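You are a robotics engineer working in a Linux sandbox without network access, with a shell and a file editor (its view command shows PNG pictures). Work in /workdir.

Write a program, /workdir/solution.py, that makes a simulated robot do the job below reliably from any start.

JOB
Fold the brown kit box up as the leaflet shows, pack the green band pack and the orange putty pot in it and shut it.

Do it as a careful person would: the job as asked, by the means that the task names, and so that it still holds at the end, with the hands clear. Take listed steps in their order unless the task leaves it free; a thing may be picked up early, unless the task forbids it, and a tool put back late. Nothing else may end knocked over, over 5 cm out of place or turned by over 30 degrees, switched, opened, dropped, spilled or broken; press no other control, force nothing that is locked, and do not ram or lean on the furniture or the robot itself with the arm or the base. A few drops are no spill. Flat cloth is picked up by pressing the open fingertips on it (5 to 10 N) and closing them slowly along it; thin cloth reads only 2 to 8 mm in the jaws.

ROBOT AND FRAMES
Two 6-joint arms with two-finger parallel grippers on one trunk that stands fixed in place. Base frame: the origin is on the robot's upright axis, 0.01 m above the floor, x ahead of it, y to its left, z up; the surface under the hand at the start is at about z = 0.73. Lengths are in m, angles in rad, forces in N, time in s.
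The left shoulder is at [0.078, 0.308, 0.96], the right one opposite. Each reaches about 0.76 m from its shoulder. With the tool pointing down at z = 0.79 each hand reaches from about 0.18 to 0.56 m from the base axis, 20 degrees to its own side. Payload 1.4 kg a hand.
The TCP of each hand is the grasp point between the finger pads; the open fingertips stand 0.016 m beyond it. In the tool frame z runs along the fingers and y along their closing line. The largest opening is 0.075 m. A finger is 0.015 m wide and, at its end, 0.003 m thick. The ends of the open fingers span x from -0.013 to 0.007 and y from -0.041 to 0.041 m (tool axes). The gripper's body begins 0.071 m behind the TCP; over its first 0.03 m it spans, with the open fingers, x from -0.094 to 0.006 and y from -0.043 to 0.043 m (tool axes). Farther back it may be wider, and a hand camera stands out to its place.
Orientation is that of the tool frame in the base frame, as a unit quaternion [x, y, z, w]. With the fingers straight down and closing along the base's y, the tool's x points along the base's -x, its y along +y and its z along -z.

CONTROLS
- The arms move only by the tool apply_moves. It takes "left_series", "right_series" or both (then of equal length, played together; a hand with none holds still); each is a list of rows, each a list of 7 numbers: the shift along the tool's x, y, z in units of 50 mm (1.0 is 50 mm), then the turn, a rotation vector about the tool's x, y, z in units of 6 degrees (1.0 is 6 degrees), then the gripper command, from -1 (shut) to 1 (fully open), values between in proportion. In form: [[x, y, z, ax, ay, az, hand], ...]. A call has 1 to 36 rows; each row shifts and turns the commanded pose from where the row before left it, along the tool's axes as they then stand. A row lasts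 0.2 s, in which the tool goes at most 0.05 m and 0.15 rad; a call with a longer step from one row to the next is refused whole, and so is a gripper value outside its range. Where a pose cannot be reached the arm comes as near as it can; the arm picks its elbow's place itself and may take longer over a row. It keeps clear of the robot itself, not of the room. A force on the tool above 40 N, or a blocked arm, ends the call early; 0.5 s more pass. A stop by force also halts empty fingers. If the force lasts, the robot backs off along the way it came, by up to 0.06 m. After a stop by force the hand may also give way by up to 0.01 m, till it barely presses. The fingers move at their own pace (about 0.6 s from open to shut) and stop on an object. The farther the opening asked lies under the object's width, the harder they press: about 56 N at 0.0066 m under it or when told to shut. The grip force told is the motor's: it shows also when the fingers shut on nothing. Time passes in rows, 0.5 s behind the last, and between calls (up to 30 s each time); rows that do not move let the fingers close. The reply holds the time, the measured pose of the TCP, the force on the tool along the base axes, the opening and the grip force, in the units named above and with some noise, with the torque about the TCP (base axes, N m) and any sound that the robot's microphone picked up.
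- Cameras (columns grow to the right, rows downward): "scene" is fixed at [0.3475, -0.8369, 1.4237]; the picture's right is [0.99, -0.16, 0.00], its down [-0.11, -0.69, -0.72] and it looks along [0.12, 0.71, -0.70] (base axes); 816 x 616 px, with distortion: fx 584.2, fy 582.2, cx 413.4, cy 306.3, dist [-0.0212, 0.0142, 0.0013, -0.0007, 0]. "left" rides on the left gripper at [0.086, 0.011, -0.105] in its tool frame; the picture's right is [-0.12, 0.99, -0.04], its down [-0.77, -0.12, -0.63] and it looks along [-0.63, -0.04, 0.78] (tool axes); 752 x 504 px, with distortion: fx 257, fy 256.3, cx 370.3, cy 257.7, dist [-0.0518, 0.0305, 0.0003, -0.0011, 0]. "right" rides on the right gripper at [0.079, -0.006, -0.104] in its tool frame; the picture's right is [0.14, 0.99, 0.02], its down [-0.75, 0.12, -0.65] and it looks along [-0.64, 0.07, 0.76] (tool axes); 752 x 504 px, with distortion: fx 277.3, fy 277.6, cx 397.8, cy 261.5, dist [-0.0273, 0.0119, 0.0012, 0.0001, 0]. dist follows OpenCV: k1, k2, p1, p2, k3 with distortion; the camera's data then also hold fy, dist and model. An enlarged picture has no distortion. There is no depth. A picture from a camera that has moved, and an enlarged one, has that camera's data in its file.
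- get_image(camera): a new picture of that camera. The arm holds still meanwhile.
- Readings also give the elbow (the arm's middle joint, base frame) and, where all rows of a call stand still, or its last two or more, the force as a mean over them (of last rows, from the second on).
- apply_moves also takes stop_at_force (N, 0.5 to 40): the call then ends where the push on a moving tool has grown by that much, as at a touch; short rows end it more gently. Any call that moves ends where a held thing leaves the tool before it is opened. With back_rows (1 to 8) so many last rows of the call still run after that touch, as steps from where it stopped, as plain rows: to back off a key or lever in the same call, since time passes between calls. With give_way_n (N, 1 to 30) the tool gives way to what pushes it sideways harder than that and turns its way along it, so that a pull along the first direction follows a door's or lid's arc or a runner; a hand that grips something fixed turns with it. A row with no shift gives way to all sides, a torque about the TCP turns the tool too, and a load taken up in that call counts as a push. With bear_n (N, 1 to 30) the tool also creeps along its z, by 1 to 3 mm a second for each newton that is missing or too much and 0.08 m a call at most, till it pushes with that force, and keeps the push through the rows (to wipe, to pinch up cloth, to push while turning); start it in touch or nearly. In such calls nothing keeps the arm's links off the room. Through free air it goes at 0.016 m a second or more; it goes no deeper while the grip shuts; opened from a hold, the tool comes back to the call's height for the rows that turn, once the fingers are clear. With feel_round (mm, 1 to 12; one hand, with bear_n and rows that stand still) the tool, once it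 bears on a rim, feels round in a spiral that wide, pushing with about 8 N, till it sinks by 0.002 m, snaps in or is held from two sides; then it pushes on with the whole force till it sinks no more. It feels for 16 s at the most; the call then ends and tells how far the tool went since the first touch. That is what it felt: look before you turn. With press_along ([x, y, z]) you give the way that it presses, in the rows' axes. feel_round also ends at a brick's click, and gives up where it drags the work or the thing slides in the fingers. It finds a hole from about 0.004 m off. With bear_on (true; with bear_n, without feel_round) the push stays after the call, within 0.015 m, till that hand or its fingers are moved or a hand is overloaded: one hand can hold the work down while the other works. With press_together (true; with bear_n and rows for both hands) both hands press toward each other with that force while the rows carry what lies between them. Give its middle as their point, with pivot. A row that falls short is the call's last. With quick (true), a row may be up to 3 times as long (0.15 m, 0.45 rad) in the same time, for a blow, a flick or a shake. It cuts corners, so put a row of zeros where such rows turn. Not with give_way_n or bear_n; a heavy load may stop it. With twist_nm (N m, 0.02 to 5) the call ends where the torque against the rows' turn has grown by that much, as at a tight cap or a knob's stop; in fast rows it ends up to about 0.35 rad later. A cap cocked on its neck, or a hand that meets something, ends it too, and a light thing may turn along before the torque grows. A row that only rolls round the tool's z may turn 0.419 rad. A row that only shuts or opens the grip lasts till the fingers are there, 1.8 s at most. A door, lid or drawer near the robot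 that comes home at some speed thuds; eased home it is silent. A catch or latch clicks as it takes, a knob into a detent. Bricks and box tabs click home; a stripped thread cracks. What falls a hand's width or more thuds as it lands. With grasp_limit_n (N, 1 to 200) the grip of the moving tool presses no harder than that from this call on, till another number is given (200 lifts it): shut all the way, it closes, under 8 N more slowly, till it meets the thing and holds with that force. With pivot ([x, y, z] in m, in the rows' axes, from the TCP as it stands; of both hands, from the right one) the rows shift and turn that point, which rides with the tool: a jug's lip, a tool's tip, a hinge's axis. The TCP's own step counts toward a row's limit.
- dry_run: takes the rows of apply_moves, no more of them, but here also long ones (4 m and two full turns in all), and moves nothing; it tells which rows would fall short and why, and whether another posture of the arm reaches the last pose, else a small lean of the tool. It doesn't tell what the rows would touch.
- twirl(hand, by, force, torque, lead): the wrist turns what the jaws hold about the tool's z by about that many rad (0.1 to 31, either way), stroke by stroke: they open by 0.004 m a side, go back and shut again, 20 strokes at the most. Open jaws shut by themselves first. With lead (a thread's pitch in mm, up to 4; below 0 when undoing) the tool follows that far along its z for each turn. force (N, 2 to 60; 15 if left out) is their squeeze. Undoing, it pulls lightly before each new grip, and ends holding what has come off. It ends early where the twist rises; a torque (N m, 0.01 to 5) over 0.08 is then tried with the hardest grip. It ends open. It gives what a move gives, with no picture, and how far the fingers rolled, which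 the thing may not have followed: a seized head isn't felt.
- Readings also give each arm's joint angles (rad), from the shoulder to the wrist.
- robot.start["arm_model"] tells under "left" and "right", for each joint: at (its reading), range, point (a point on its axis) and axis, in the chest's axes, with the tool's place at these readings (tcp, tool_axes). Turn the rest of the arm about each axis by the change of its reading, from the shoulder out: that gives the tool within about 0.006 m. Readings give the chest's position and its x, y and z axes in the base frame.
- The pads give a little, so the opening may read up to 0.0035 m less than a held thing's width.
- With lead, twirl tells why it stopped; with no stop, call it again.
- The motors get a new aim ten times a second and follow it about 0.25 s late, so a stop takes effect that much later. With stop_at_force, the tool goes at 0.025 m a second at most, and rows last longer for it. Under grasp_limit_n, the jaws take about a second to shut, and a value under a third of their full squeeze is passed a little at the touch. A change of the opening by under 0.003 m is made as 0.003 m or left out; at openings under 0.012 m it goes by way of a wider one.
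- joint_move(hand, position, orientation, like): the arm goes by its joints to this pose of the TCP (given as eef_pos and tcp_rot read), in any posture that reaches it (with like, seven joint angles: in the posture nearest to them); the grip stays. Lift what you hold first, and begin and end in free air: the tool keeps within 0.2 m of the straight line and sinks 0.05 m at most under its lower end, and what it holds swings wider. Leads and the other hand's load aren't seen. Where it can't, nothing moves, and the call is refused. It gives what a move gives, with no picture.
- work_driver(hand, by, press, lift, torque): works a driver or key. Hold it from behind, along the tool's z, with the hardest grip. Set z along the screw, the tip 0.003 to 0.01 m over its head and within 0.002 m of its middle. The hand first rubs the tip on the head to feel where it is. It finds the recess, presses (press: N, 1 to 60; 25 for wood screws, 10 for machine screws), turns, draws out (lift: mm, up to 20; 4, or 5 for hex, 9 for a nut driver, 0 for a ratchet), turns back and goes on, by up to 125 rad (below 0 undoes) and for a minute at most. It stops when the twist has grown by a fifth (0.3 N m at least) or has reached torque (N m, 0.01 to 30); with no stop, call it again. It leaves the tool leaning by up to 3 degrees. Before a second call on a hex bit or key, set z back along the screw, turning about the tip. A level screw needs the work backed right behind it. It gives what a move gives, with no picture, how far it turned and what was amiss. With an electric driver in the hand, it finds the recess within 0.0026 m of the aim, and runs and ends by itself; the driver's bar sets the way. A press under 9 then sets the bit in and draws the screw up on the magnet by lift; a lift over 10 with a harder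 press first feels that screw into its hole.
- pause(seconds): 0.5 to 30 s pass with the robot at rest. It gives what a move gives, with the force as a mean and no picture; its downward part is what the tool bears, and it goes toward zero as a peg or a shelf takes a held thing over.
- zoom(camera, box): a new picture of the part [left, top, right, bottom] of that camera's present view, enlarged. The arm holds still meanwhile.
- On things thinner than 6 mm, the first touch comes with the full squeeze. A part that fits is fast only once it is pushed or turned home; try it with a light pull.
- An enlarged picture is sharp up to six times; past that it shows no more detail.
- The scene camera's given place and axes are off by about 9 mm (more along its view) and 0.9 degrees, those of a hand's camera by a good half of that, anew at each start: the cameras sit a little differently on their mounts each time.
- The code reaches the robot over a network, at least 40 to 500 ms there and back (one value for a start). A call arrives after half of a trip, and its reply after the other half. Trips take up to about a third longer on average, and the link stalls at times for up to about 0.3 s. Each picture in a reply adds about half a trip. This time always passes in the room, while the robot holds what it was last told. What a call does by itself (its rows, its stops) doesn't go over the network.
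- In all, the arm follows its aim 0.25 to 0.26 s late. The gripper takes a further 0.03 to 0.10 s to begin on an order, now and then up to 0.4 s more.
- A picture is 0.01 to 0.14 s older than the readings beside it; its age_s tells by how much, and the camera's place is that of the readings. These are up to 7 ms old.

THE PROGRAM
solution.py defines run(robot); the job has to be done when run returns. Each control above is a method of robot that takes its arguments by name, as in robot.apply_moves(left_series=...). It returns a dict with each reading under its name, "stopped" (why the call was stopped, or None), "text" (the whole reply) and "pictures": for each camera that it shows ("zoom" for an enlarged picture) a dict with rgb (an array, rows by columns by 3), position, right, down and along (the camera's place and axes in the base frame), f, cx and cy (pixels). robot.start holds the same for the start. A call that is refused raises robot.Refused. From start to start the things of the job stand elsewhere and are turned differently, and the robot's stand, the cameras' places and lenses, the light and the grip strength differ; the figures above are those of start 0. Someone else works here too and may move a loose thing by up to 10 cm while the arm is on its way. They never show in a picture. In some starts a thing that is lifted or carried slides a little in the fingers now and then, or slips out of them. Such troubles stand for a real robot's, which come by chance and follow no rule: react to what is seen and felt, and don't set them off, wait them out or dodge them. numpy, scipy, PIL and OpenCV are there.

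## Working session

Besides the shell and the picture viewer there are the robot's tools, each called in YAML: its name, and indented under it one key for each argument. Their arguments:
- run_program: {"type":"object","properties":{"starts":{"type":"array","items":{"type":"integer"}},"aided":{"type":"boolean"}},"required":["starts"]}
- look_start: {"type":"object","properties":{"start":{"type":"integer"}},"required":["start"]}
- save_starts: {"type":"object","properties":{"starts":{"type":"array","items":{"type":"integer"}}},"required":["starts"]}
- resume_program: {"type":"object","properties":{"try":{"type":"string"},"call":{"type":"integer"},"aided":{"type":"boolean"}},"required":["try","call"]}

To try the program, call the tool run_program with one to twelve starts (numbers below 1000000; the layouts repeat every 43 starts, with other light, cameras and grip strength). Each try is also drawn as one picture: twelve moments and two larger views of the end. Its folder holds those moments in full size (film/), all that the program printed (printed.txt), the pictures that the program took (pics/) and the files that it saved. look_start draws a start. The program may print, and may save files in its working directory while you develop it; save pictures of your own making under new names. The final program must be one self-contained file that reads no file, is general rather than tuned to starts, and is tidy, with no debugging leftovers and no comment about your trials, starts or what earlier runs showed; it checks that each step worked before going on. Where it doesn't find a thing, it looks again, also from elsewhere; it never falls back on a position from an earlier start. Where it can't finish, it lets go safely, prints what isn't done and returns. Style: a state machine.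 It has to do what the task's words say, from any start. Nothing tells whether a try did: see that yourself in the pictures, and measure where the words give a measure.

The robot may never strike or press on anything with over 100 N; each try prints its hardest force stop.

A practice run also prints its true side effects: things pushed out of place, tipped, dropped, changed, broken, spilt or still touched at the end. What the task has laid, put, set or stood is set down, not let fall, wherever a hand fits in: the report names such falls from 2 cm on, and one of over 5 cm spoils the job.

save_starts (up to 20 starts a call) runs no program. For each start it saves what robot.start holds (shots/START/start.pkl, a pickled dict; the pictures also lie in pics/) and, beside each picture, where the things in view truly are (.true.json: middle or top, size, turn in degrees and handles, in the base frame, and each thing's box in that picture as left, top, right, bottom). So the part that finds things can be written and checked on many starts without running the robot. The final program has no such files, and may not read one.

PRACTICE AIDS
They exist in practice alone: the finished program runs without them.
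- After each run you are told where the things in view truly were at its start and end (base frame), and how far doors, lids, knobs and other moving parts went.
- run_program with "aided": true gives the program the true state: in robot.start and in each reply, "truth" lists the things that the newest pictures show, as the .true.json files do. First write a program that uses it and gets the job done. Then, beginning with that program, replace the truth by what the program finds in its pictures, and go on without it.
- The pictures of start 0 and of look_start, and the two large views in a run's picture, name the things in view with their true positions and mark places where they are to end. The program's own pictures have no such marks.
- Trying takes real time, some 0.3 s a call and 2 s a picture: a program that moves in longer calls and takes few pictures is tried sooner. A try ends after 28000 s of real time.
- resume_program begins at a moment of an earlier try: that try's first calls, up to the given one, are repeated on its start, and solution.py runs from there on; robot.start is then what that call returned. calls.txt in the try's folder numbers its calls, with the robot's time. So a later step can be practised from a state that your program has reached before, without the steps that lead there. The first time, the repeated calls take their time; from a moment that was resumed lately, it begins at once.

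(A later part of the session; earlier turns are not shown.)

```bash
cd /workdir && awk -F'[# ]' '$2>=435' runs/096_start86/log.txt | grep -v " draw \| item \|Peer\|drive\|felt\|CK" | cut -c1-170 | head -60; cat tmp/s5.py; cat tmp/mp.py; sed -n 1,42p src/g_strokes.py; sed -n 98,270p src/g_strokes.py
```

```text
#435 fit lr 0.75 [ 384. -134.] -6 d [-8. -4.  7.] 0  
#435 stand [370.  -8.   0.] 10.7 0
#435 roomiest 18.8 1 Grip right near at-0 f1 p-1 g0
#437 fit r 0.69 [ 384. -134.] -6 d [-8. -4.  7.] 0  
#438 t892.4 right tip [-92.8  -1.5  24.4] lag [-1.5 -1.1 -1.6] F [0.1 0.1 2.1] gap 2.3 29.1 tilt [-0.1 -0.7]
#439 t895.4 left tip [-175.1  599.   230.2] lag [ 3.5  6.6 -0.8] F [3.5 2.4 1.7] gap 74.9 0.1 tilt [-9.3 -9.2]
#439 t895.4 right tip [-117.5  113.3   27.6] lag [-0.1 -0.1 -0. ] F [-1.2 -4.8  3.8] gap 2.3 28.9 tilt [-0.3 -1.1]
#442 fit rs 0.74 [368.  -5.] 0 d [-7. -0.  7.] -1  
#442 planned Prise right far wing at-3 f1 p12 g68 Hold left [ -44. -160.] lean [-5.  9.] x [0.8 0.6]
#447 fit l 0.92 [368.  -6.] 1 d [-7. -1.  6.] 0  
#453 t925.7 left tip [ -45.9 -160.2    1.8] lag [-3.8  3.7  6.4] F [-3.6  5.7  6.4] gap 0.0 43.1 tilt [-5.1  8.9]
#454 t927.5 left tip [ -51.4 -155.2   -5.2] lag [ 32.9 -24.9  30. ] F [-0.  -0.9 24.3] gap 0.0 43.2 tilt [-4.4  8.7]
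#456 fit r 0.92 [365.  -4.] 1 d [-10.   1.   7.] 0  
#460 t937.6 right tip [ 106.7 -203.4    3.8] lag [-1.6 -1.9  2.9] F [ 1.3 -4.4 11.1] gap 67.9 0.0 tilt [  6.9 -11.5]
#465 t943.0 right tip [  90.5 -204.8    1.1] lag [66.7  6.3 -4.1] F [ 9.8 -0.4  5.3] gap 68.9 6.1 tilt [  7.4 -11. ]
#468 t950.5 right tip [  30.8 -207.2   32.9] lag [ 0.5  2.1 -4.5] F [ 3.9  0.5 -2.1] gap 68.1 0.2 tilt [18.3 -9.9]
#471 fit r 0.92 [366.  -5.] -0 d [-11.   1.   7.] 0  fw=5~3/0
#471 stand [366.  -5.  -0.] 11.9 0
#471 planned Prise right far wing at-3 f1 p12 g62 Hold left [ -44. -160.] lean [-5.  9.] x [0.8 0.6]
#473 fit r 0.93 [366.  -6.] -0 d [-11.   0.   7.] 0  
#478 t963.7 right tip [ 107.7 -201.2    3. ] lag [-3.5  2.3  4. ] F [-1.8 -1.1  9.2] gap 61.9 0.0 tilt [  7.1 -12.1]
#483 t969.1 right tip [  93.  -203.     0.5] lag [73.4  9.2 -5.4] F [16.  -1.6  7. ] gap 63.2 6.9 tilt [  7.4 -11.7]
#486 t976.6 right tip [  26.9 -208.7   33.1] lag [-0.   1.4 -5. ] F [ 5.1 -0.2 -2.3] gap 61.9 0.1 tilt [19.8 -9.9]
#489 fit r 0.93 [367.  -6.] -1 d [-12.   2.   7.] 0  fw=7~4/0
#489 stand [367.  -6.  -1.] 10.6 0
#489 planned Prise right far wing at-3 f1 p12 g61 Hold left [ -44. -160.] lean [-5.  9.] x [0.8 0.6]
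#491 fit r 0.93 [368.  -7.] -1 d [-11.   1.   7.] 0  
#496 t989.5 right tip [ 109.2 -201.     2.8] lag [-3.  2.  4.] F [-4.7 -0.5  8.7] gap 61.9 0.1 tilt [  6.8 -12.4]
#501 t995.3 right tip [  92.3 -203.1    0.5] lag [79.5 10.6 -6.8] F [18.8  0.3  7.8] gap 63.4 7.2 tilt [  7.6 -11.7]
#504 t1002.7 right tip [  20.2 -208.9   34.7] lag [-0.9  2.4 -4.6] F [ 6.2 -0.4 -2. ] gap 61.9 0.0 tilt [21.2 -9.7]
#507 fit r 0.93 [370.  -8.] -2 d [-12.   1.   7.] 0  fw=6~4/0
#507 stand [370.  -8.  -2.] 9.9 0
#507 planned Prise right far wing at-3 f1 p11 g47 Hold left [ -44. -160.] lean [-5.  9.] x [0.8 0.6]
#509 fit r 0.92 [370.  -9.] -2 d [-12.   0.   7.] 0  
#514 t1015.5 right tip [ 115.8 -201.5    1.8] lag [-3.7  3.7  3.9] F [-4.1  0.   7.8] gap 46.8 0.0 tilt [  7.  -11.6]
#519 t1021.4 right tip [  99.2 -202.3   -0.8] lag [86.4 12.7 -8.7] F [20.   1.   7.4] gap 48.6 8.4 tilt [  7.7 -10.6]
#522 t1029.0 right tip [  89.7 -207.2   26.1] lag [ 70.    5.  -10.2] F [15.5 -0.9  2.4] gap 48.1 6.4 tilt [ 7.4 -9.4]
#525 fit r 0.92 [372. -11.] -4 d [-13.   1.   7.] 0  fw=14/13
#525 stand [372. -11.  -4.] 8.7 0
#525 planned Push right far wing at-2 f1 p18 g54 Hold left [ -44. -160.] lean [-5.  9.] x [0.8 0.6]
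#527 fit r 0.91 [373. -11.] -4 d [-12.   1.   6.] 0  
#530 lowered -1
#531 t1043.2 right tip [  80.2 -203.5   32.8] lag [23.1 -1.2 -4.3] F [ 9.3 -2.5  0.8] gap 54.6 2.8 tilt [  6.1 -18.2]
#537 t1053.0 right tip [  32.9 -204.8   18.4] lag [ 6.8  1.4 -0.2] F [ 3.3 -2.4  3.1] gap 54.1 0.9 tilt [  6.  -17.8]
#540 fit r 0.74 [373. -12.] -4 d [-12.  -0.   6.] 0  fw=89/89
#540 stand [373. -12.  -4.] 12.7 0
#540 planned Push right far wing at0 f1 p4 g40 Hold left [ -65. -208.] lean [-10.  22.] x [0.1 0.9]
#544 fit l 0.93 [375. -12.] -4 d [-10.  -1.   6.] 0  
#551 t1075.2 left tip [ -67.  -212.4    3.8] lag [-3.   4.1  7.9] F [-3.3  6.9  6.4] gap 0.0 43.2 tilt [-9.4 22.1]
#552 t1077.4 left tip [ -72.9 -206.5   -4.2] lag [ 31.6 -47.4  35.7] F [ 1.9 -4.6 21.9] gap 0.0 42.7 tilt [-8.6 21.7]
#554 fit r 0.68 [373. -11.] -4 d [-12.   0.   7.] 0  
#557 lowered -1
#557 t1085.8 right tip [  76.3 -206.6   36.1] lag [-3.9 -1.5 -0.9] F [-0.   0.4  1.8] gap 40.0 0.0 tilt [ 7.  -4.2]
#561 t1094.3 right tip [  35.9 -208.2    9. ] lag [-1.4 -1.8 -2.3] F [ 1.5 -2.7  4.3] gap 40.0 0.1 tilt [ 6.6 -4. ]
#564 fit r 0.93 [373. -12.] -5 d [-12.  -1.   7.] -1  fw=100/101
#564 stand [395.  -8.   6.] 10.5 0
#564 roomiest 17.9 1 Grip left near at-0 f-1 p0 g0
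#568 fit l 0.80 [377. -11.] -5 d [-8. -2.  7.] 0  
#569 t1116.4 left tip [-94.1   2.8  28.5] lag [-2.5  3.2  2.6] F [-3.3  4.8  1.1] gap 2.3 29.2 tilt [-0.1  0.8]
#570 t1118.3 left tip [-74.  -10.3  29.5] lag [-1.6  2.2  1.7] F [-3.3  4.1 -0. ] gap 2.3 29.7 tilt [-0.4  1. ]
exec(open('tmp/s1.py').read().split('for f in sys')[0])
for f in ('094_start50/ck496.pkl',):
    g=loadck('runs/'+f);b=g.belief
    Rehearsal(g,b.stand,lambda h:h.push(FRONT[:1], HINGE, ((-65, 65), (-65, 0)), 86, 4.5, Hoist));print()
exec(open('dev.py').read())
def survey_views(r):
    ck=sorted(glob.glob(f'runs/{r}/ck*'))[0];g=loadck(ck);n=int(ck[-7:-4])
    hid={}
    for f in sorted(glob.glob(f'runs/{r}/fit*')):
        if int(f[f.index('fit')+3:-4])<=n:
            v=loadfit(f)[1][0];hid[v.name]=v.hidden
    F=sorted(glob.glob(f'runs/{r}/pics/0*.png'))[6:];V=[]
    for f in F:
        name=f[:-4].split('_')[-1];d=json.load(open(f[:-3]+'json'));d['rgb']=cv2.imread(f)[...,::-1];v=View(name,d);V.append(v)
        if name=='scene': g.mask_robot(v);break
        v.hidden=hid[name]
    return g,V[-7:]
if __name__=='__main__':
  ims=[]
  for r in sys.argv[1:]:
    g,V=survey_views(r);b=g.belief;M=TableMap(b,V)
    col=np.ma.median(table_colours(b,V),0).filled(-3)
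    im=np.clip(np.exp(col)*200,0,255).astype('u1')[...,::-1].copy()
    for k,p in M.pieces.items():
        if k[0]!='border': cv2.polylines(im,[cv2.convexHull(np.round((p-CORNER)[:,1::-1]/CELL).astype('i4'))],True,(0,0,255) if k[0]=='cloth' else (0,255,0))
    im[np.abs(M.before_fence(GRID))<.002]=(0,255,255);im[np.abs(M.support(GRID))<.002]=(0,255,255)
    im=im[50:,:300].copy();cv2.putText(im,r+' %d'%len(cloth_on_flap(b,V)),(2,12),0,.4,(0,255,255));ims.append(im)
  tile(ims,5,360)


# ----------------------------------------------------------------------------
# Strokes: where a hand is, in the box's frame, at each angle of the panel that it folds
# ----------------------------------------------------------------------------

PLAY = 4 * MM
FINGER = 3 * MM
AJAR = 0.04
FRONT = ("front", "rim", "inner")
FRONT_EARS = ("near front ear", "far front ear")
ROLLED = {"front": 89, "rim": 57, "inner": 122, "near": 88, "far": 88, "near front ear": 90, "far front ear": 90}
COVER = ("back", "lid", "flap")
LID = ("lid",)


def folds_at(hinges, keys, angle):
    """The angles of some hinges, between their keys, when they add up to this angle."""
    return {name: np.interp(angle, np.sum(keys, 1), key) for name, key in zip(hinges, np.transpose(keys))}


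class Plan:
    """A way to use a hand: the panels that its fingers may touch, distances of its own to be kept,
    and further poses and openings that the other hand must leave room for."""

    touching, spare, poses = (), (), ()


class Still(Plan):
    """A hand that stays where it is."""

    cost, spare = 0, [AMPLE]

    def __init__(self, hand, pose, gap):
        self.hand, self.poses = hand, [(pose, gap)]

    def __repr__(self):
        return "Still"

    def stands(self, box):
        return []


class Stroke(Plan):
    """The jaws stand across the hinge of a base panel; the outer finger is the one beyond it."""

    radius = 38 * MM
    pushes = 0.0
    berth, lift = 8 * MM, 0.04

    def __init__(self, stages, base, hand, flip, pitch, along):
        self.stages, self.base, self.hand, self.flip, self.along = stages, PANELS[base], hand, flip, along
        across = flip * self.base.outward
        self.upright = spin(self.base.outward, pitch) @ np.array([np.cross(Z, across), across, -Z]).T
        self.cost = pitch ** 2 / 130 * MM + abs(along) * 0.03
        self.text = f"{type(self).__name__} {hand} {base} at{along*1000:.0f} f{flip:.0f} p{pitch:.0f}"

    def __repr__(self):
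        return self.text + f" g{(getattr(self,'gap',0) or 0)*1000:.0f}"

    def attitude(self, lean):
        return spin(self.base.axis, lean) @ self.upright

    def outer_tip(self, gap):
        return lowest_tip(self.upright, self.flip * gap / 2)

    def inner_tip(self, gap):
        return self.outer_tip(-gap)

    def command(self, box, angle, force):
        """The pose and opening under which the working finger pushes with this force."""
        point, rot, gap, way = self.station(angle)
        pose = box @ tip_pose(point + way * [1, 1, 0] * PLAY * min(force, 1), rot, self.tip(gap))
        return pressing(self.hand, pose, box[:3, :3] @ way * force, self.tip(gap)), gap

    def clear(self, box, angle, back, up=0.0):
        """The pose and opening with the working finger drawn back from the card."""
        point, rot, gap, way = self.station(angle)
        return box @ tip_pose(point - unit(way * [1, 1, 0]) * back + up * Z, rot, self.tip(gap)), gap

    def stands(self, box):
        for angle, force in self.stages:
            yield *self.clear(box, angle, 0), self.angles(angle), self.command(box, angle, force)[0]
        for stand in (self.hover(box, 0), self.hover(box)):
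            yield *stand, self.angles(self.stages[0][0])

    def hover(self, box, up=0.035):
        return self.clear(box, self.stages[0][0], self.berth, up)

    def progress(self, box, pose, gap, near):
        tip, angles = apply(inverse(box) @ pose, self.tip(gap)), near + np.arange(-40, 21)
        misses = [np.linalg.norm(point + way * [1, 1, 0] * PLAY - tip)
                  for point, _, _, way in map(self.station, angles)]
        return angles[np.argmin(misses)], min(misses)


class Push(Stroke):
    """The outer finger carries the edge of the last of some hinged panels up and over."""

    def __init__(self, stages, hinges, keys, depth, hand, flip, pitch, along, gap, lean=-7):
        super().__init__(stages, hinges[-1], hand, flip, pitch, along)
        self.lean, self.gap, self.hinges, self.depth = lean, gap, hinges, depth
        self.pushes = stages[0][1]
        self.keys, self.tip = np.array(keys, float), self.outer_tip
        self.touching = hinges + tuple(name for name in PANELS if name.endswith(" ear") and PANELS[name].parent in hinges)
        if hinges == LID:
            self.touching, self.berth, self.lift = COVER, 25 * MM, 0.1

    def angles(self, angle):
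        return folds_at(self.hinges, self.keys, angle)

    def station(self, angle):
        pose, rot = panel_frame(self.hinges[-1], self.angles(angle)), self.attitude(self.lean)
        edge = apply(pose, self.base.spot(self.base.length, self.along, -HALF_CARD))
        depth = np.interp(angle, (60, 90), (min(self.depth, 14 * MM), 14 * MM))
        point = edge - depth * spin(self.base.axis, max(angle, 90 + self.lean)) @ self.base.outward
        return point, rot, self.gap, spin(self.base.axis, max(angle, 90 - angle / 3)) @ Z


class Prise(Push):
    """The outer fingertip presses against the cut edge of flat card and lifts it by friction."""

    def station(self, angle):
        return *super().station(angle)[:3], spin(self.base.axis, 90 + max(angle - 16, -angle / 4)) @ Z


class Hoist(Push):
    """The outer finger's face pushes the front wall upright low down, where its upper creases do not give way."""

    def __init__(self, *choices):
        super().__init__(*choices)
        self.touching, self.berth, self.lift, self.gap = FRONT, 62 * MM, 0.09, OPEN

    def station(self, angle):
        point, *others = super().station(angle)
        return np.maximum(point, (-1, -1, 0.03)), *others


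class Poke(Stroke):
    """The tips of shut fingers follow the outside of back wall, lid and flap; the keys' numbers stand for angles.

    A key is a panel, the tips' distances in mm from its hinge and off its outer face, the three
    angles, the hand's lean to the front and its force.
    """

    touching = COVER + FRONT

    def __init__(self, keys, gap, hand, flip, pitch, along, sway):
        super().__init__([(number, key[-1]) for number, key in enumerate(keys)], "lid", hand, flip, pitch, along)
        self.keys, self.gap, self.sway = keys, gap, sway
        self.cost += abs(along) * 0.3 + sway ** 2 * 10 * MM
        self.text += f' s{sway:.1f}'

    def tip(self, gap):
        return TIP - self.flip * gap / 2 * Y

    def between(self, number, column):
        first = min(int(number), len(self.keys) - 2)
        a, b = (np.array(column(key), float) for key in self.keys[first:first + 2])
        return a + (b - a) * (number - first)

    def angles(self, number):
        return dict(zip(COVER, self.between(number, lambda key: key[3])))

    def station(self, number):
        def spot(key):
            pose = panel_frame(key[0], self.angles(number))
            point = apply(pose, PANELS[key[0]].spot(key[1] * MM, 0, -key[2] * MM - HALF_CARD - FINGER))
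            return point + self.along * X, pose[:3, 2]

        point, way = self.between(number, spot)
        lean = self.between(number, lambda key: key[4])
        return point, self.attitude(lean) @ spin(Y, self.sway * (abs(lean) - 30)), self.gap, way

    def hover(self, box, up=0.035):
        return self.clear(box, 0, 0, up)

    def leg(self, first, last):
        """The stages from one key to another."""
        return [(number, self.between(number, lambda key: key[5])) for number in np.arange(first, last + 0.1, 0.25)]


class Tuck(Stroke):
    """The straight edge of the outer finger takes an ear round; it starts low, to spare the side."""

    radius = 42 * MM

    def __init__(self, stages, ear, side_angle, hand, pitch, lean, turn, gap):
        self.name, self.ear, self.side = ear, PANELS[ear], PANELS[ear].parent
        flip = PANELS[self.side].axis @ self.ear.outward
        super().__init__(stages, self.side, hand, flip, flip * pitch, 0.0)
        self.touching, self.tip, self.side_angle = (ear, self.side), self.outer_tip, side_angle
        self.lean, self.gap, self.turned = lean, gap, spin(Z, -flip * turn) @ self.upright
        self.cost += abs(turn) * 0.2 * MM + (lean + 9) * MM + 0.3 * (gap - AJAR)
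        self.text += f" t{turn:.0f} l{lean:.0f}"

    def angles(self, angle):
        rest = self.side_angle
        sides = rest, min(rest + 7, 96), min(rest + 5, 91.5), min(rest, 91.5)
        return {self.side: np.interp(angle, (0, 15, 60, 100), sides), self.name: angle}

    def station(self, angle):
        pose = panel_frame(self.name, self.angles(angle))
        way, outward = pose[:3, 2], pose[:3, :3] @ self.ear.outward
        rot = spin(self.base.axis, np.interp(angle, (110, 155), (self.lean, 9))) @ self.turned
        height = np.interp(angle, (20, 60, 125, 155), (20 * MM, 28 * MM, 18 * MM, 14 * MM))
        length = (0.048 - height) / -rot[2, 2]
        edge = np.array([(0.007, self.flip * back * (FINGER + 0.2 * up), TIP[2] - up)
                         for up in (length, 0) for back in (0, 1)])
        edge = (edge - self.tip(0)) @ rot.T
        spot = apply(pose, self.ear.spot(self.radius, 0, -HALF_CARD) + 20 * MM * self.base.outward)
        point = np.linalg.solve([way, outward, Z], [way @ spot - (edge @ way).max(),
                                                    outward @ (spot - edge[0]), height])
        return point, rot, self.gap, way
```

```bash
cd /workdir && ls && wc -l src/*.py && ls runs | tail -15
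```

```text
A
B
F
FK
L
P
S
__pycache__
dev.py
ed.py
exp
fake.py
last
mk
montage.py
old
pics
runs
shots
solution.py
src
start0
strip.py
tmp
   218 src/a_geom.py
    76 src/b_box.py
   250 src/c_belief.py
   232 src/d_fit.py
   220 src/e_room.py
   237 src/f_rig.py
   400 src/g_strokes.py
   615 src/h_skills.py
   249 src/i_table.py
   315 src/j_pack.py
   390 src/k_job.py
  3202 total
095_start96
095_start97
095_start98
096_start100
096_start102
096_start111
096_start114
096_start115
096_start138
096_start149
096_start86
096_start87
096_start93
096_start97
096_start99
```

```bash
cd /workdir && cat src/k_job.py
```

```text
# ----------------------------------------------------------------------------
# The job, as a state machine
# ----------------------------------------------------------------------------

SIDES = ("near", "far")
EARS = ("far back ear", "near back ear", "far front ear", "near front ear")
HINGE = [(0,), (180,)]
RAISING = [(0, 0, 0), (5, 20, 15), (10, 42, 20), (30, 43, 20), (65, 44, 20), (90, 50, 22)]
LIFTED, SHUT_ANGLE = 9, 175
NEAREST = 0.285

# Where the box should stand for a step (x, distance from the instruments, yaw), a spot beside
# the card that must be free for a fingertip, and how to vary the stand; lengths in mm.
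NEARBY = np.array([(0, 0, 0), (0, 0, -10), (0, 0, 10), (25, 0, 0), (-25, 0, 0), (0, 35, 0), (0, -35, 0),
                   (-25, 0, -18), (25, 0, 18)])
AFAR = np.array([(0, 0, 0), (0, 100, 0), (-25, -60, 0), (0, 170, 0), (0, 100, 25), (0, 170, -25), (0, 230, 0)])
Place = collections.namedtuple("Place", "x distance yaw spot variations", defaults=[(0, 0), NEARBY])
WALL_PLACE = Place(395, 245, -6, (0, 200))
LID_PLACE = Place(385, 175, 3, (0, -315))
PACK_PLACE = Place(385, 175, 3, variations=AFAR)
SHUT_PLACE = Place(385, 232, 3)

# The angle at which a crease should rest, below which it is folded again, and below which it
# is of no use; the furthest that it can be folded; where the box is held; and where it stands.
Crease = collections.namedtuple("Crease", "rest good least furthest hold place")
CREASES = {
    "near": Crease(91, 79, 66, 153, ON_FLOOR, Place(405, 250, 8, (-153, 0))),
    "far": Crease(91, 79, 66, 153, ON_FLOOR, Place(385, 250, 5, (153, -30))),
    "far back ear": Crease(92, 87, 78, 160, ANYWHERE, WALL_PLACE),
    "near back ear": Crease(92, 87, 78, 160, ANYWHERE, WALL_PLACE),
    "far front ear": Crease(78, 68, 58, 155, ANYWHERE, WALL_PLACE),
    "near front ear": Crease(78, 68, 58, 155, ANYWHERE, WALL_PLACE),
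    "far wing": Crease(97, 91, 84, 172, ON_LID, Place(370, 115, 0, (142, -230))),
    "near wing": Crease(97, 91, 84, 172, ON_LID, Place(395, 115, 6, (-142, -230))),
    "flap": Crease(66, 56, 45, 150, ON_LID, Place(390, 115, 4, (0, -343))),
}


class Defeat(Exception):
    """The job cannot be finished."""


class Job(Packer):
    """Each state makes one step, or finds its part done, and gives the next state."""

    def __init__(self, robot):
        super().__init__(robot)
        self.tries, self.covered = collections.Counter(), []

    @property
    def walls(self):
        """The sides by which the box can be gripped."""
        return [side for side in SIDES if self.belief.angles[side] > 60]

    def run(self):
        state, upset = self.survey, False
        try:
            while state:
                try:
                    if upset:
                        self.recover()
                    upset = False
                    state = state()
                    checkpoint(self, state)
                except (Trouble, self.robot.Refused) as trouble:
                    log('TROUBLE', trouble)
                    upset = True
                    self.count(state.__name__, 10, trouble)
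        except Defeat as defeat:
            print("Not done: %s, and all that follows it (%s)." % (state.__doc__.lower().rstrip("."), defeat))
        self.withdraw()

    def count(self, what, most, complaint):
        """Counts a try at something, and gives the number of earlier ones."""
        self.tries[what] += 1
        if self.tries[what] > most:
            raise Defeat(complaint)
        return self.tries[what] - 1

    def let_go(self):
        """Frees and lifts the working hand and then the holding one; a carried item is kept."""
        holding, self.hold = self.hold and self.hold.hand, None
        for hand in sorted(HANDS, key=lambda name: name == holding):
            gap = SHUT if self.carrying(hand) else min(self.gap(hand) + 0.015, OPEN)
            rise = self.table + 0.11 - apply(self.pose(hand), TIP)[2]
            if rise > 0:
                with contextlib.suppress(Trouble):
                    self.move(hand, [self.pose(hand), gap, gap, shifted(self.pose(hand), rise * Z)], 0.015)
        if self.taken and not self.carrying(self.taken.hand):
            self.taken.item.fallen, self.taken = True, None

    def withdraw(self):
        """Gets the hands clear; a carried item is set down first, if it can be where it was taken."""
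        quietly = contextlib.suppress(Trouble, self.robot.Refused)
        self.let_go()
        take = self.taken
        if take:
            with quietly:
                self.carry(take.pose(0.05))
            with quietly:
                pose = self.aim(take.hand)
                self.set_down(shifted(pose, apply(take.pose(0) - pose, TIP) * Z), take.gap, 0.05)
        for hand in HANDS:
            with quietly:
                self.park(hand)

    def recover(self):
        """After a step has gone wrong: gets clear and sees anew where the box is and how it is folded."""
        self.let_go()
        self.rehearsed = []
        if self.map and not self.taken:
            for hand in HANDS:
                with contextlib.suppress(Trouble):
                    self.park(hand)
            self.belief.loosen_box(8 * MM, 3)
            if self.tries["fold", COVER]:
                self.inspect_lid()
            else:
                self.inspect(self.expected)

    def inspect(self, folds):
        """Looks at the box with each hand's camera in turn."""
        frames = panel_frames(self.belief.angles)
        target = np.mean([0 * Z] + [apply(frames[name], PANELS[name].hinge) for name in folds], 0) * [1, 1, 0]
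        self.lift_off()
        turn = CHANCE.uniform(-25, 25)
        views = [self.peer(hand, apply(self.belief.box, target), turn) for hand in HANDS]
        self.take_in(views, folds, True)
        for item in self.loose:
            self.sight(item, views)

    def inspect_lid(self):
        """Sees how far the lid is shut, with the hands clear of wherever it may stand."""
        swing = [apply(self.belief.box @ panel_frame(name, {**self.belief.angles, "back": back, "lid": lid}), PANELS[name].outline)
                 for name in COVER for back, lid in ((40, 20), (50, 40), (65, 55), (88, 65), (90, 90))]
        for hand in HANDS:
            self.park(hand)
        views, turn = [self.picture("scene")], CHANCE.uniform(-25, 25)
        self.obstacles["lid"] = np.vstack(swing)
        try:
            for hand in HANDS:
                with contextlib.suppress(NoRoom):
                    views.append(self.peer(hand, self.belief.box[:3, 3], turn))
        finally:
            del self.obstacles["lid"]
        self.take_in(views, ANY_COVER)

    def crowding(self, stand, spot):
        """By how much, at this stand, the card lacks free table, and a spot beside it."""
        belief = self.belief
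        rim = np.vstack([a + (np.roll(a, 1, 0) - a) * share for a in outlines(belief.angles) for share in (0, 0.33, 0.67)])
        rim, pose = rim[rim[:, 2] < 0.025], belief.box_at(stand)
        spot = apply(pose, [(*spot, 0)] * np.array(MM))
        return np.maximum([6 * MM - self.map.clearance(apply(pose, rim)).min(),
                           -self.map.clearance(apply(blend(belief.box, pose, 0.5), rim)).min() / 2,
                           0.1 - self.map.support(pose[:3, 3]),
                           18 * MM - self.map.clearance(spot).min(), 14 * MM - self.map.support(spot).min()], 0)

    def stands(self, place):
        """Free stands for the box near a place; first the present one, if it is nearly as good."""
        def misfit(stand, wish):
            distance = self.map.before_fence(stand * (1, 1, 0))
            return np.r_[((stand[0] / MM, distance / MM, stand[2]) - wish) / (20, 20, 7),
                         self.crowding(stand, place.spot) / (5 * MM)]

        for number, wish in enumerate(place[:3] + place.variations):
            ideal = np.array([wish[0] * MM, self.map.before_fence(wish[0] * MM * X) - wish[1] * MM, wish[2]])
            best = min((least_squares(misfit, ideal + offset, x_scale=(0.02, 0.02, 7), diff_step=0.01, args=(wish,))
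                        for offset in block((-0.02, 0.02), (-0.02, 0.02), (-8, 8))), key=lambda result: result.cost)
            if number == 0 and (misfit(self.belief.stand, wish) ** 2).sum() / 2 < best.cost + 1.5:
                yield self.belief.stand
            yield best.x

    def perform(self, place, step):
        """Makes a step, after sliding the box to where the hands have room for it."""
        belief, rehearsals = self.belief, []
        for stand in self.stands(place) if self.walls else [belief.stand]:
            rehearsals.append(Rehearsal(self, stand, step))
            log('stand', (stand * [1000, 1000, 1]).round(), round(rehearsals[-1].room * 1000, 1), round(self.crowding(stand, place.spot).max() * 1000))
            if rehearsals[-1].room > (4 * rehearsals[-1].elsewhere - 0.7 * len(rehearsals)) * MM:
                break
        best = max(rehearsals, key=lambda rehearsal: rehearsal.room - 2.5 * MM * rehearsal.elsewhere)
        if best.room < TIGHT:
            raise NoRoom("the hands have no room for the next step")
        if best.elsewhere:
            self.shift(self.walls, best.stand)
        self.rehearsed = best.plans if (np.abs(belief.stand - best.stand) < (8 * MM, 8 * MM, 2.5)).all() else []
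        return step(self)

    def wanting(self, names):
        """Those of these creases that have to be folded further."""
        return [name for name in names if self.belief.angles[name]
                < (CREASES[name].good if self.tries["fold", name] < 2 else CREASES[name].least)]

    def next_stroke(self, name):
        """Lifts a flat panel off the table, or folds it so far that it springs back to its rest."""
        crease = CREASES[name]
        peak = min(ELASTIC + crease.rest / self.keep, crease.furthest)
        if name in EARS:
            return lambda hands: hands.tuck(name, BEHIND_WALL if self.clicked else crease.hold, peak)
        if self.belief.angles[name] > LIFTED:
            return lambda hands: hands.push((name,), HINGE, crease.hold, peak, 7.5 if name in SIDES else 6)
        force = (9 if name in SIDES else 8) + self.tries["lift", name]
        return lambda hands: hands.prise((name,), HINGE, crease.hold, force)

    def crease(self, name):
        """Makes the next stroke on a crease, and learns how much of a fold the card keeps."""
        crease, belief = CREASES[name], self.belief
        reached = self.perform(crease.place, self.next_stroke(name))
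        if belief.doubt(name) > 4 and (reached or belief.angles[name] <= LIFTED):
            self.inspect({name: ANY_ANGLE})
        if reached is None:
            self.count(("lift", name), 5, "the %s panel does not lift" % name)
            return
        self.count(("fold", name), 5, "the %s panel does not stay folded" % name)
        if belief.angles[name] > 0.6 * crease.rest and reached > 90:
            self.keep = np.clip(belief.angles[name] / (reached - ELASTIC), 0.4, 0.8)

    def survey(self):
        """Finding the box."""
        belief = self.belief
        if locate_box(belief, [self.overview(), *map(self.picture, HANDS)], np.arange(0, 360, 4), {}) < 0.6:
            for hand in HANDS:
                self.travel(hand, forward(hand, PARKED[hand] * CHANCE.uniform(0.3, 1, 6)), OPEN)
            raise Trouble("no flat box is to be seen")
        sides = apply(belief.box, np.vstack(outlines({})))[:, 1]
        self.obstacles = {"left": block((0, 1), (sides.max(), 1), (0, self.table + 0.125)),
                          "right": block((0.2, 1), (-1, sides.min()), (0, self.table + 0.07))}
        views = self.calibrate("right") + self.calibrate("left")
        self.park("left")
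        views.append(self.overview())
        fit_box(belief, views[-1:])
        self.map = TableMap(belief, views)
        self.obstacles = dict(self.map.pieces)
        for item in self.items:
            self.sight(item, views)
        self.covered = cloth_on_flap(belief, views)
        log('covered', len(self.covered))
        return self.sides

    def bring_out(self):
        """Sliding the blank out to where both hands have room."""
        def unease(stand):
            return self.crowding(stand, CREASES["far"].place.spot).sum() - stand[0] / 5

        stands = [self.belief.stand + distance * heading(bearing)
                  for distance in np.arange(30, 91, 10) * MM for bearing in range(-45, 46, 15)]
        self.tries["drag"] += 1
        with contextlib.suppress(NoRoom):
            self.drag(min(stands, key=unease))
        return self.sides

    def uncover(self):
        """Drawing the blank from under a cloth."""
        belief = self.belief
        covered, self.covered = self.covered, []
        distance = min(0.06, self.map.before_fence(belief.box[:3, 3]) - 0.205)

        def ease(stand):
            room = Rehearsal(self, belief.stand, lambda hands: hands.draw_out(self.walls, covered, stand)).room
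            log('draw', stand * 1000, room * 1000, self.crowding(stand, (0, 0)) * 1000)
            return min(room, ENOUGH) - self.crowding(stand, (0, 0)).sum() / 2

        if len(covered):
            self.tries["draw"] += 1
            stands = [belief.stand + distance * heading(belief.yaw + bearing) for bearing in (90, 75, 105, 120)]
            with contextlib.suppress(NoRoom):
                self.draw_out(self.walls, covered, max(stands, key=ease))
        self.covered = cloth_on_flap(belief, [self.peer("right", apply(belief.box, PANELS["flap"].hinge))])
        log('covered', len(self.covered))
        return self.sides

    def sides(self):
        """Folding the sides up."""
        def ease(side):
            room = Rehearsal(self, self.belief.stand, self.next_stroke(side)).room
            return min(room, ENOUGH) - self.crowding(self.belief.stand, CREASES[side].place.spot).sum() / 2

        if not self.walls and self.belief.stand[0] < NEAREST and len(self.covered) < 8 and self.tries["drag"] < 3:
            return self.bring_out
        if self.walls and len(self.covered) >= (8, 20, np.inf)[self.tries["draw"]]:
            return self.uncover
        order = sorted(SIDES, key=self.belief.angles.get, reverse=True)
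        if self.belief.angles[order[0]] <= LIFTED:
            order.sort(key=ease, reverse=True)
        return self.fold_all(order, self.sides, self.ears)

    def fold_all(self, names, this, following):
        wanting = self.wanting(names)
        if wanting:
            self.crease(wanting[0])
        return this if wanting else following

    def ears(self):
        """Turning the ears in."""
        if not self.wanting(EARS):
            self.inspect({})
        return self.fold_all(EARS, self.ears, self.front)

    def front(self):
        """Rolling the front wall over till its tabs click."""
        if self.clicked:
            self.note_tabs()
            return self.back_ears
        behind, angles = ((-65, 65), (-65, 0)), self.belief.angles
        rolled = sum(angles[name] for name in FRONT)
        height = apply(panel_frame("inner", angles), PANELS["inner"].spot(PANELS["inner"].length))[2]
        if rolled > 245:
            self.count(("press", FRONT), 3, "the tabs do not click")
            self.perform(WALL_PLACE, Hands.press_home)
        elif rolled > 120:
            self.count(("unroll", FRONT), 5, "the front wall does not open again")
            self.perform(WALL_PLACE, lambda hands: hands.unroll(behind))
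        elif height < 9 * MM:
            force = 8 + self.count(("lift", FRONT), 6, "the front wall does not lift") / 2
            self.perform(WALL_PLACE, lambda hands: hands.prise(FRONT, RAISING, behind, force, 70))
        elif height > 38 * MM and angles["front"] < 30 and self.tries["hoist"] < self.tries["roll", FRONT]:
            self.tries["hoist"] += 1
            self.perform(WALL_PLACE, lambda hands: hands.push(FRONT[:1], HINGE, behind, 86, 4.5, Hoist))
        elif rolled < (35 if self.tries["fold", FRONT] > 1 else 56):
            self.count(("fold", FRONT), 6, "the front wall does not stay up")
            self.perform(WALL_PLACE, lambda hands: hands.push(FRONT, RAISING, behind, 140, 6))
        else:
            self.count(("roll", FRONT), 7, "the tabs do not click")
            self.perform(WALL_PLACE, lambda hands: hands.roll(((-65, 65), (-200, 0))))
        return self.front

    def back_ears(self):
        """Turning in a back ear that has been pushed out again."""
        self.inspect({})
        for ear in EARS[:2]:
            if self.belief.angles[ear] < 85 and self.tries["fold", ear] < 4:
                with contextlib.suppress(NoRoom):
                    self.crease(ear)
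        return self.wings

    def wings(self):
        """Creasing the lid's wings and flap."""
        return self.fold_all(["far wing", "near wing", "flap"], self.wings, self.back)

    def back(self):
        """Raising the back wall and the lid."""
        if self.belief.angles["back"] > 22:
            return self.pack
        if self.belief.angles["lid"] + self.belief.angles["back"] < 10:
            earlier = self.count(("lift", LID), 5, "the lid does not lift")
            spots = (-45, 45), (20, 50)
            self.perform(LID_PLACE, lambda hands: hands.prise(LID, HINGE, spots, 7 + earlier / 2, 40 + 2 * earlier))
        else:
            self.count(("fold", LID), 4, "the back wall does not stay up")
            self.perform(LID_PLACE, Hands.raise_back)
        return self.back

    def pack(self):
        """Packing the band pack and the putty pot."""
        if self.taken:
            self.put()
        for item in self.loose:
            item.fallen &= self.tries["pack"] < 6
            self.seek(item)
        if not self.loose:
            return self.shut
        self.count("take", 12, "the %s cannot be taken" % self.loose[0].name)
        steps = [functools.partial(Packer.fetch, item=item) for item in self.loose]
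        if steps[1:]:
            steps.sort(key=lambda step: Rehearsal(self, self.belief.stand, step).strain)
        self.perform(PACK_PLACE, steps[0])
        return self.pack

    def shut(self):
        """Shutting the lid."""
        self.locked = tuple(ROLLED) + EARS
        if self.belief.angles["back"] + self.belief.angles["lid"] < 51 and self.tries["fold", LID] < 3:
            self.tries["fold", LID] += 1
            self.perform(LID_PLACE, Hands.raise_back)
            return self.shut
        self.count(("fold", COVER), 6, "the lid does not stay shut")
        self.perform(SHUT_PLACE, Hands.shut_lid)
        return self.check

    def check(self):
        """Seeing that the lid stays shut."""
        self.inspect_lid()
        return None if self.belief.angles["back"] + self.belief.angles["lid"] > SHUT_ANGLE else self.shut


def run(robot):
    Job(robot).run()
```

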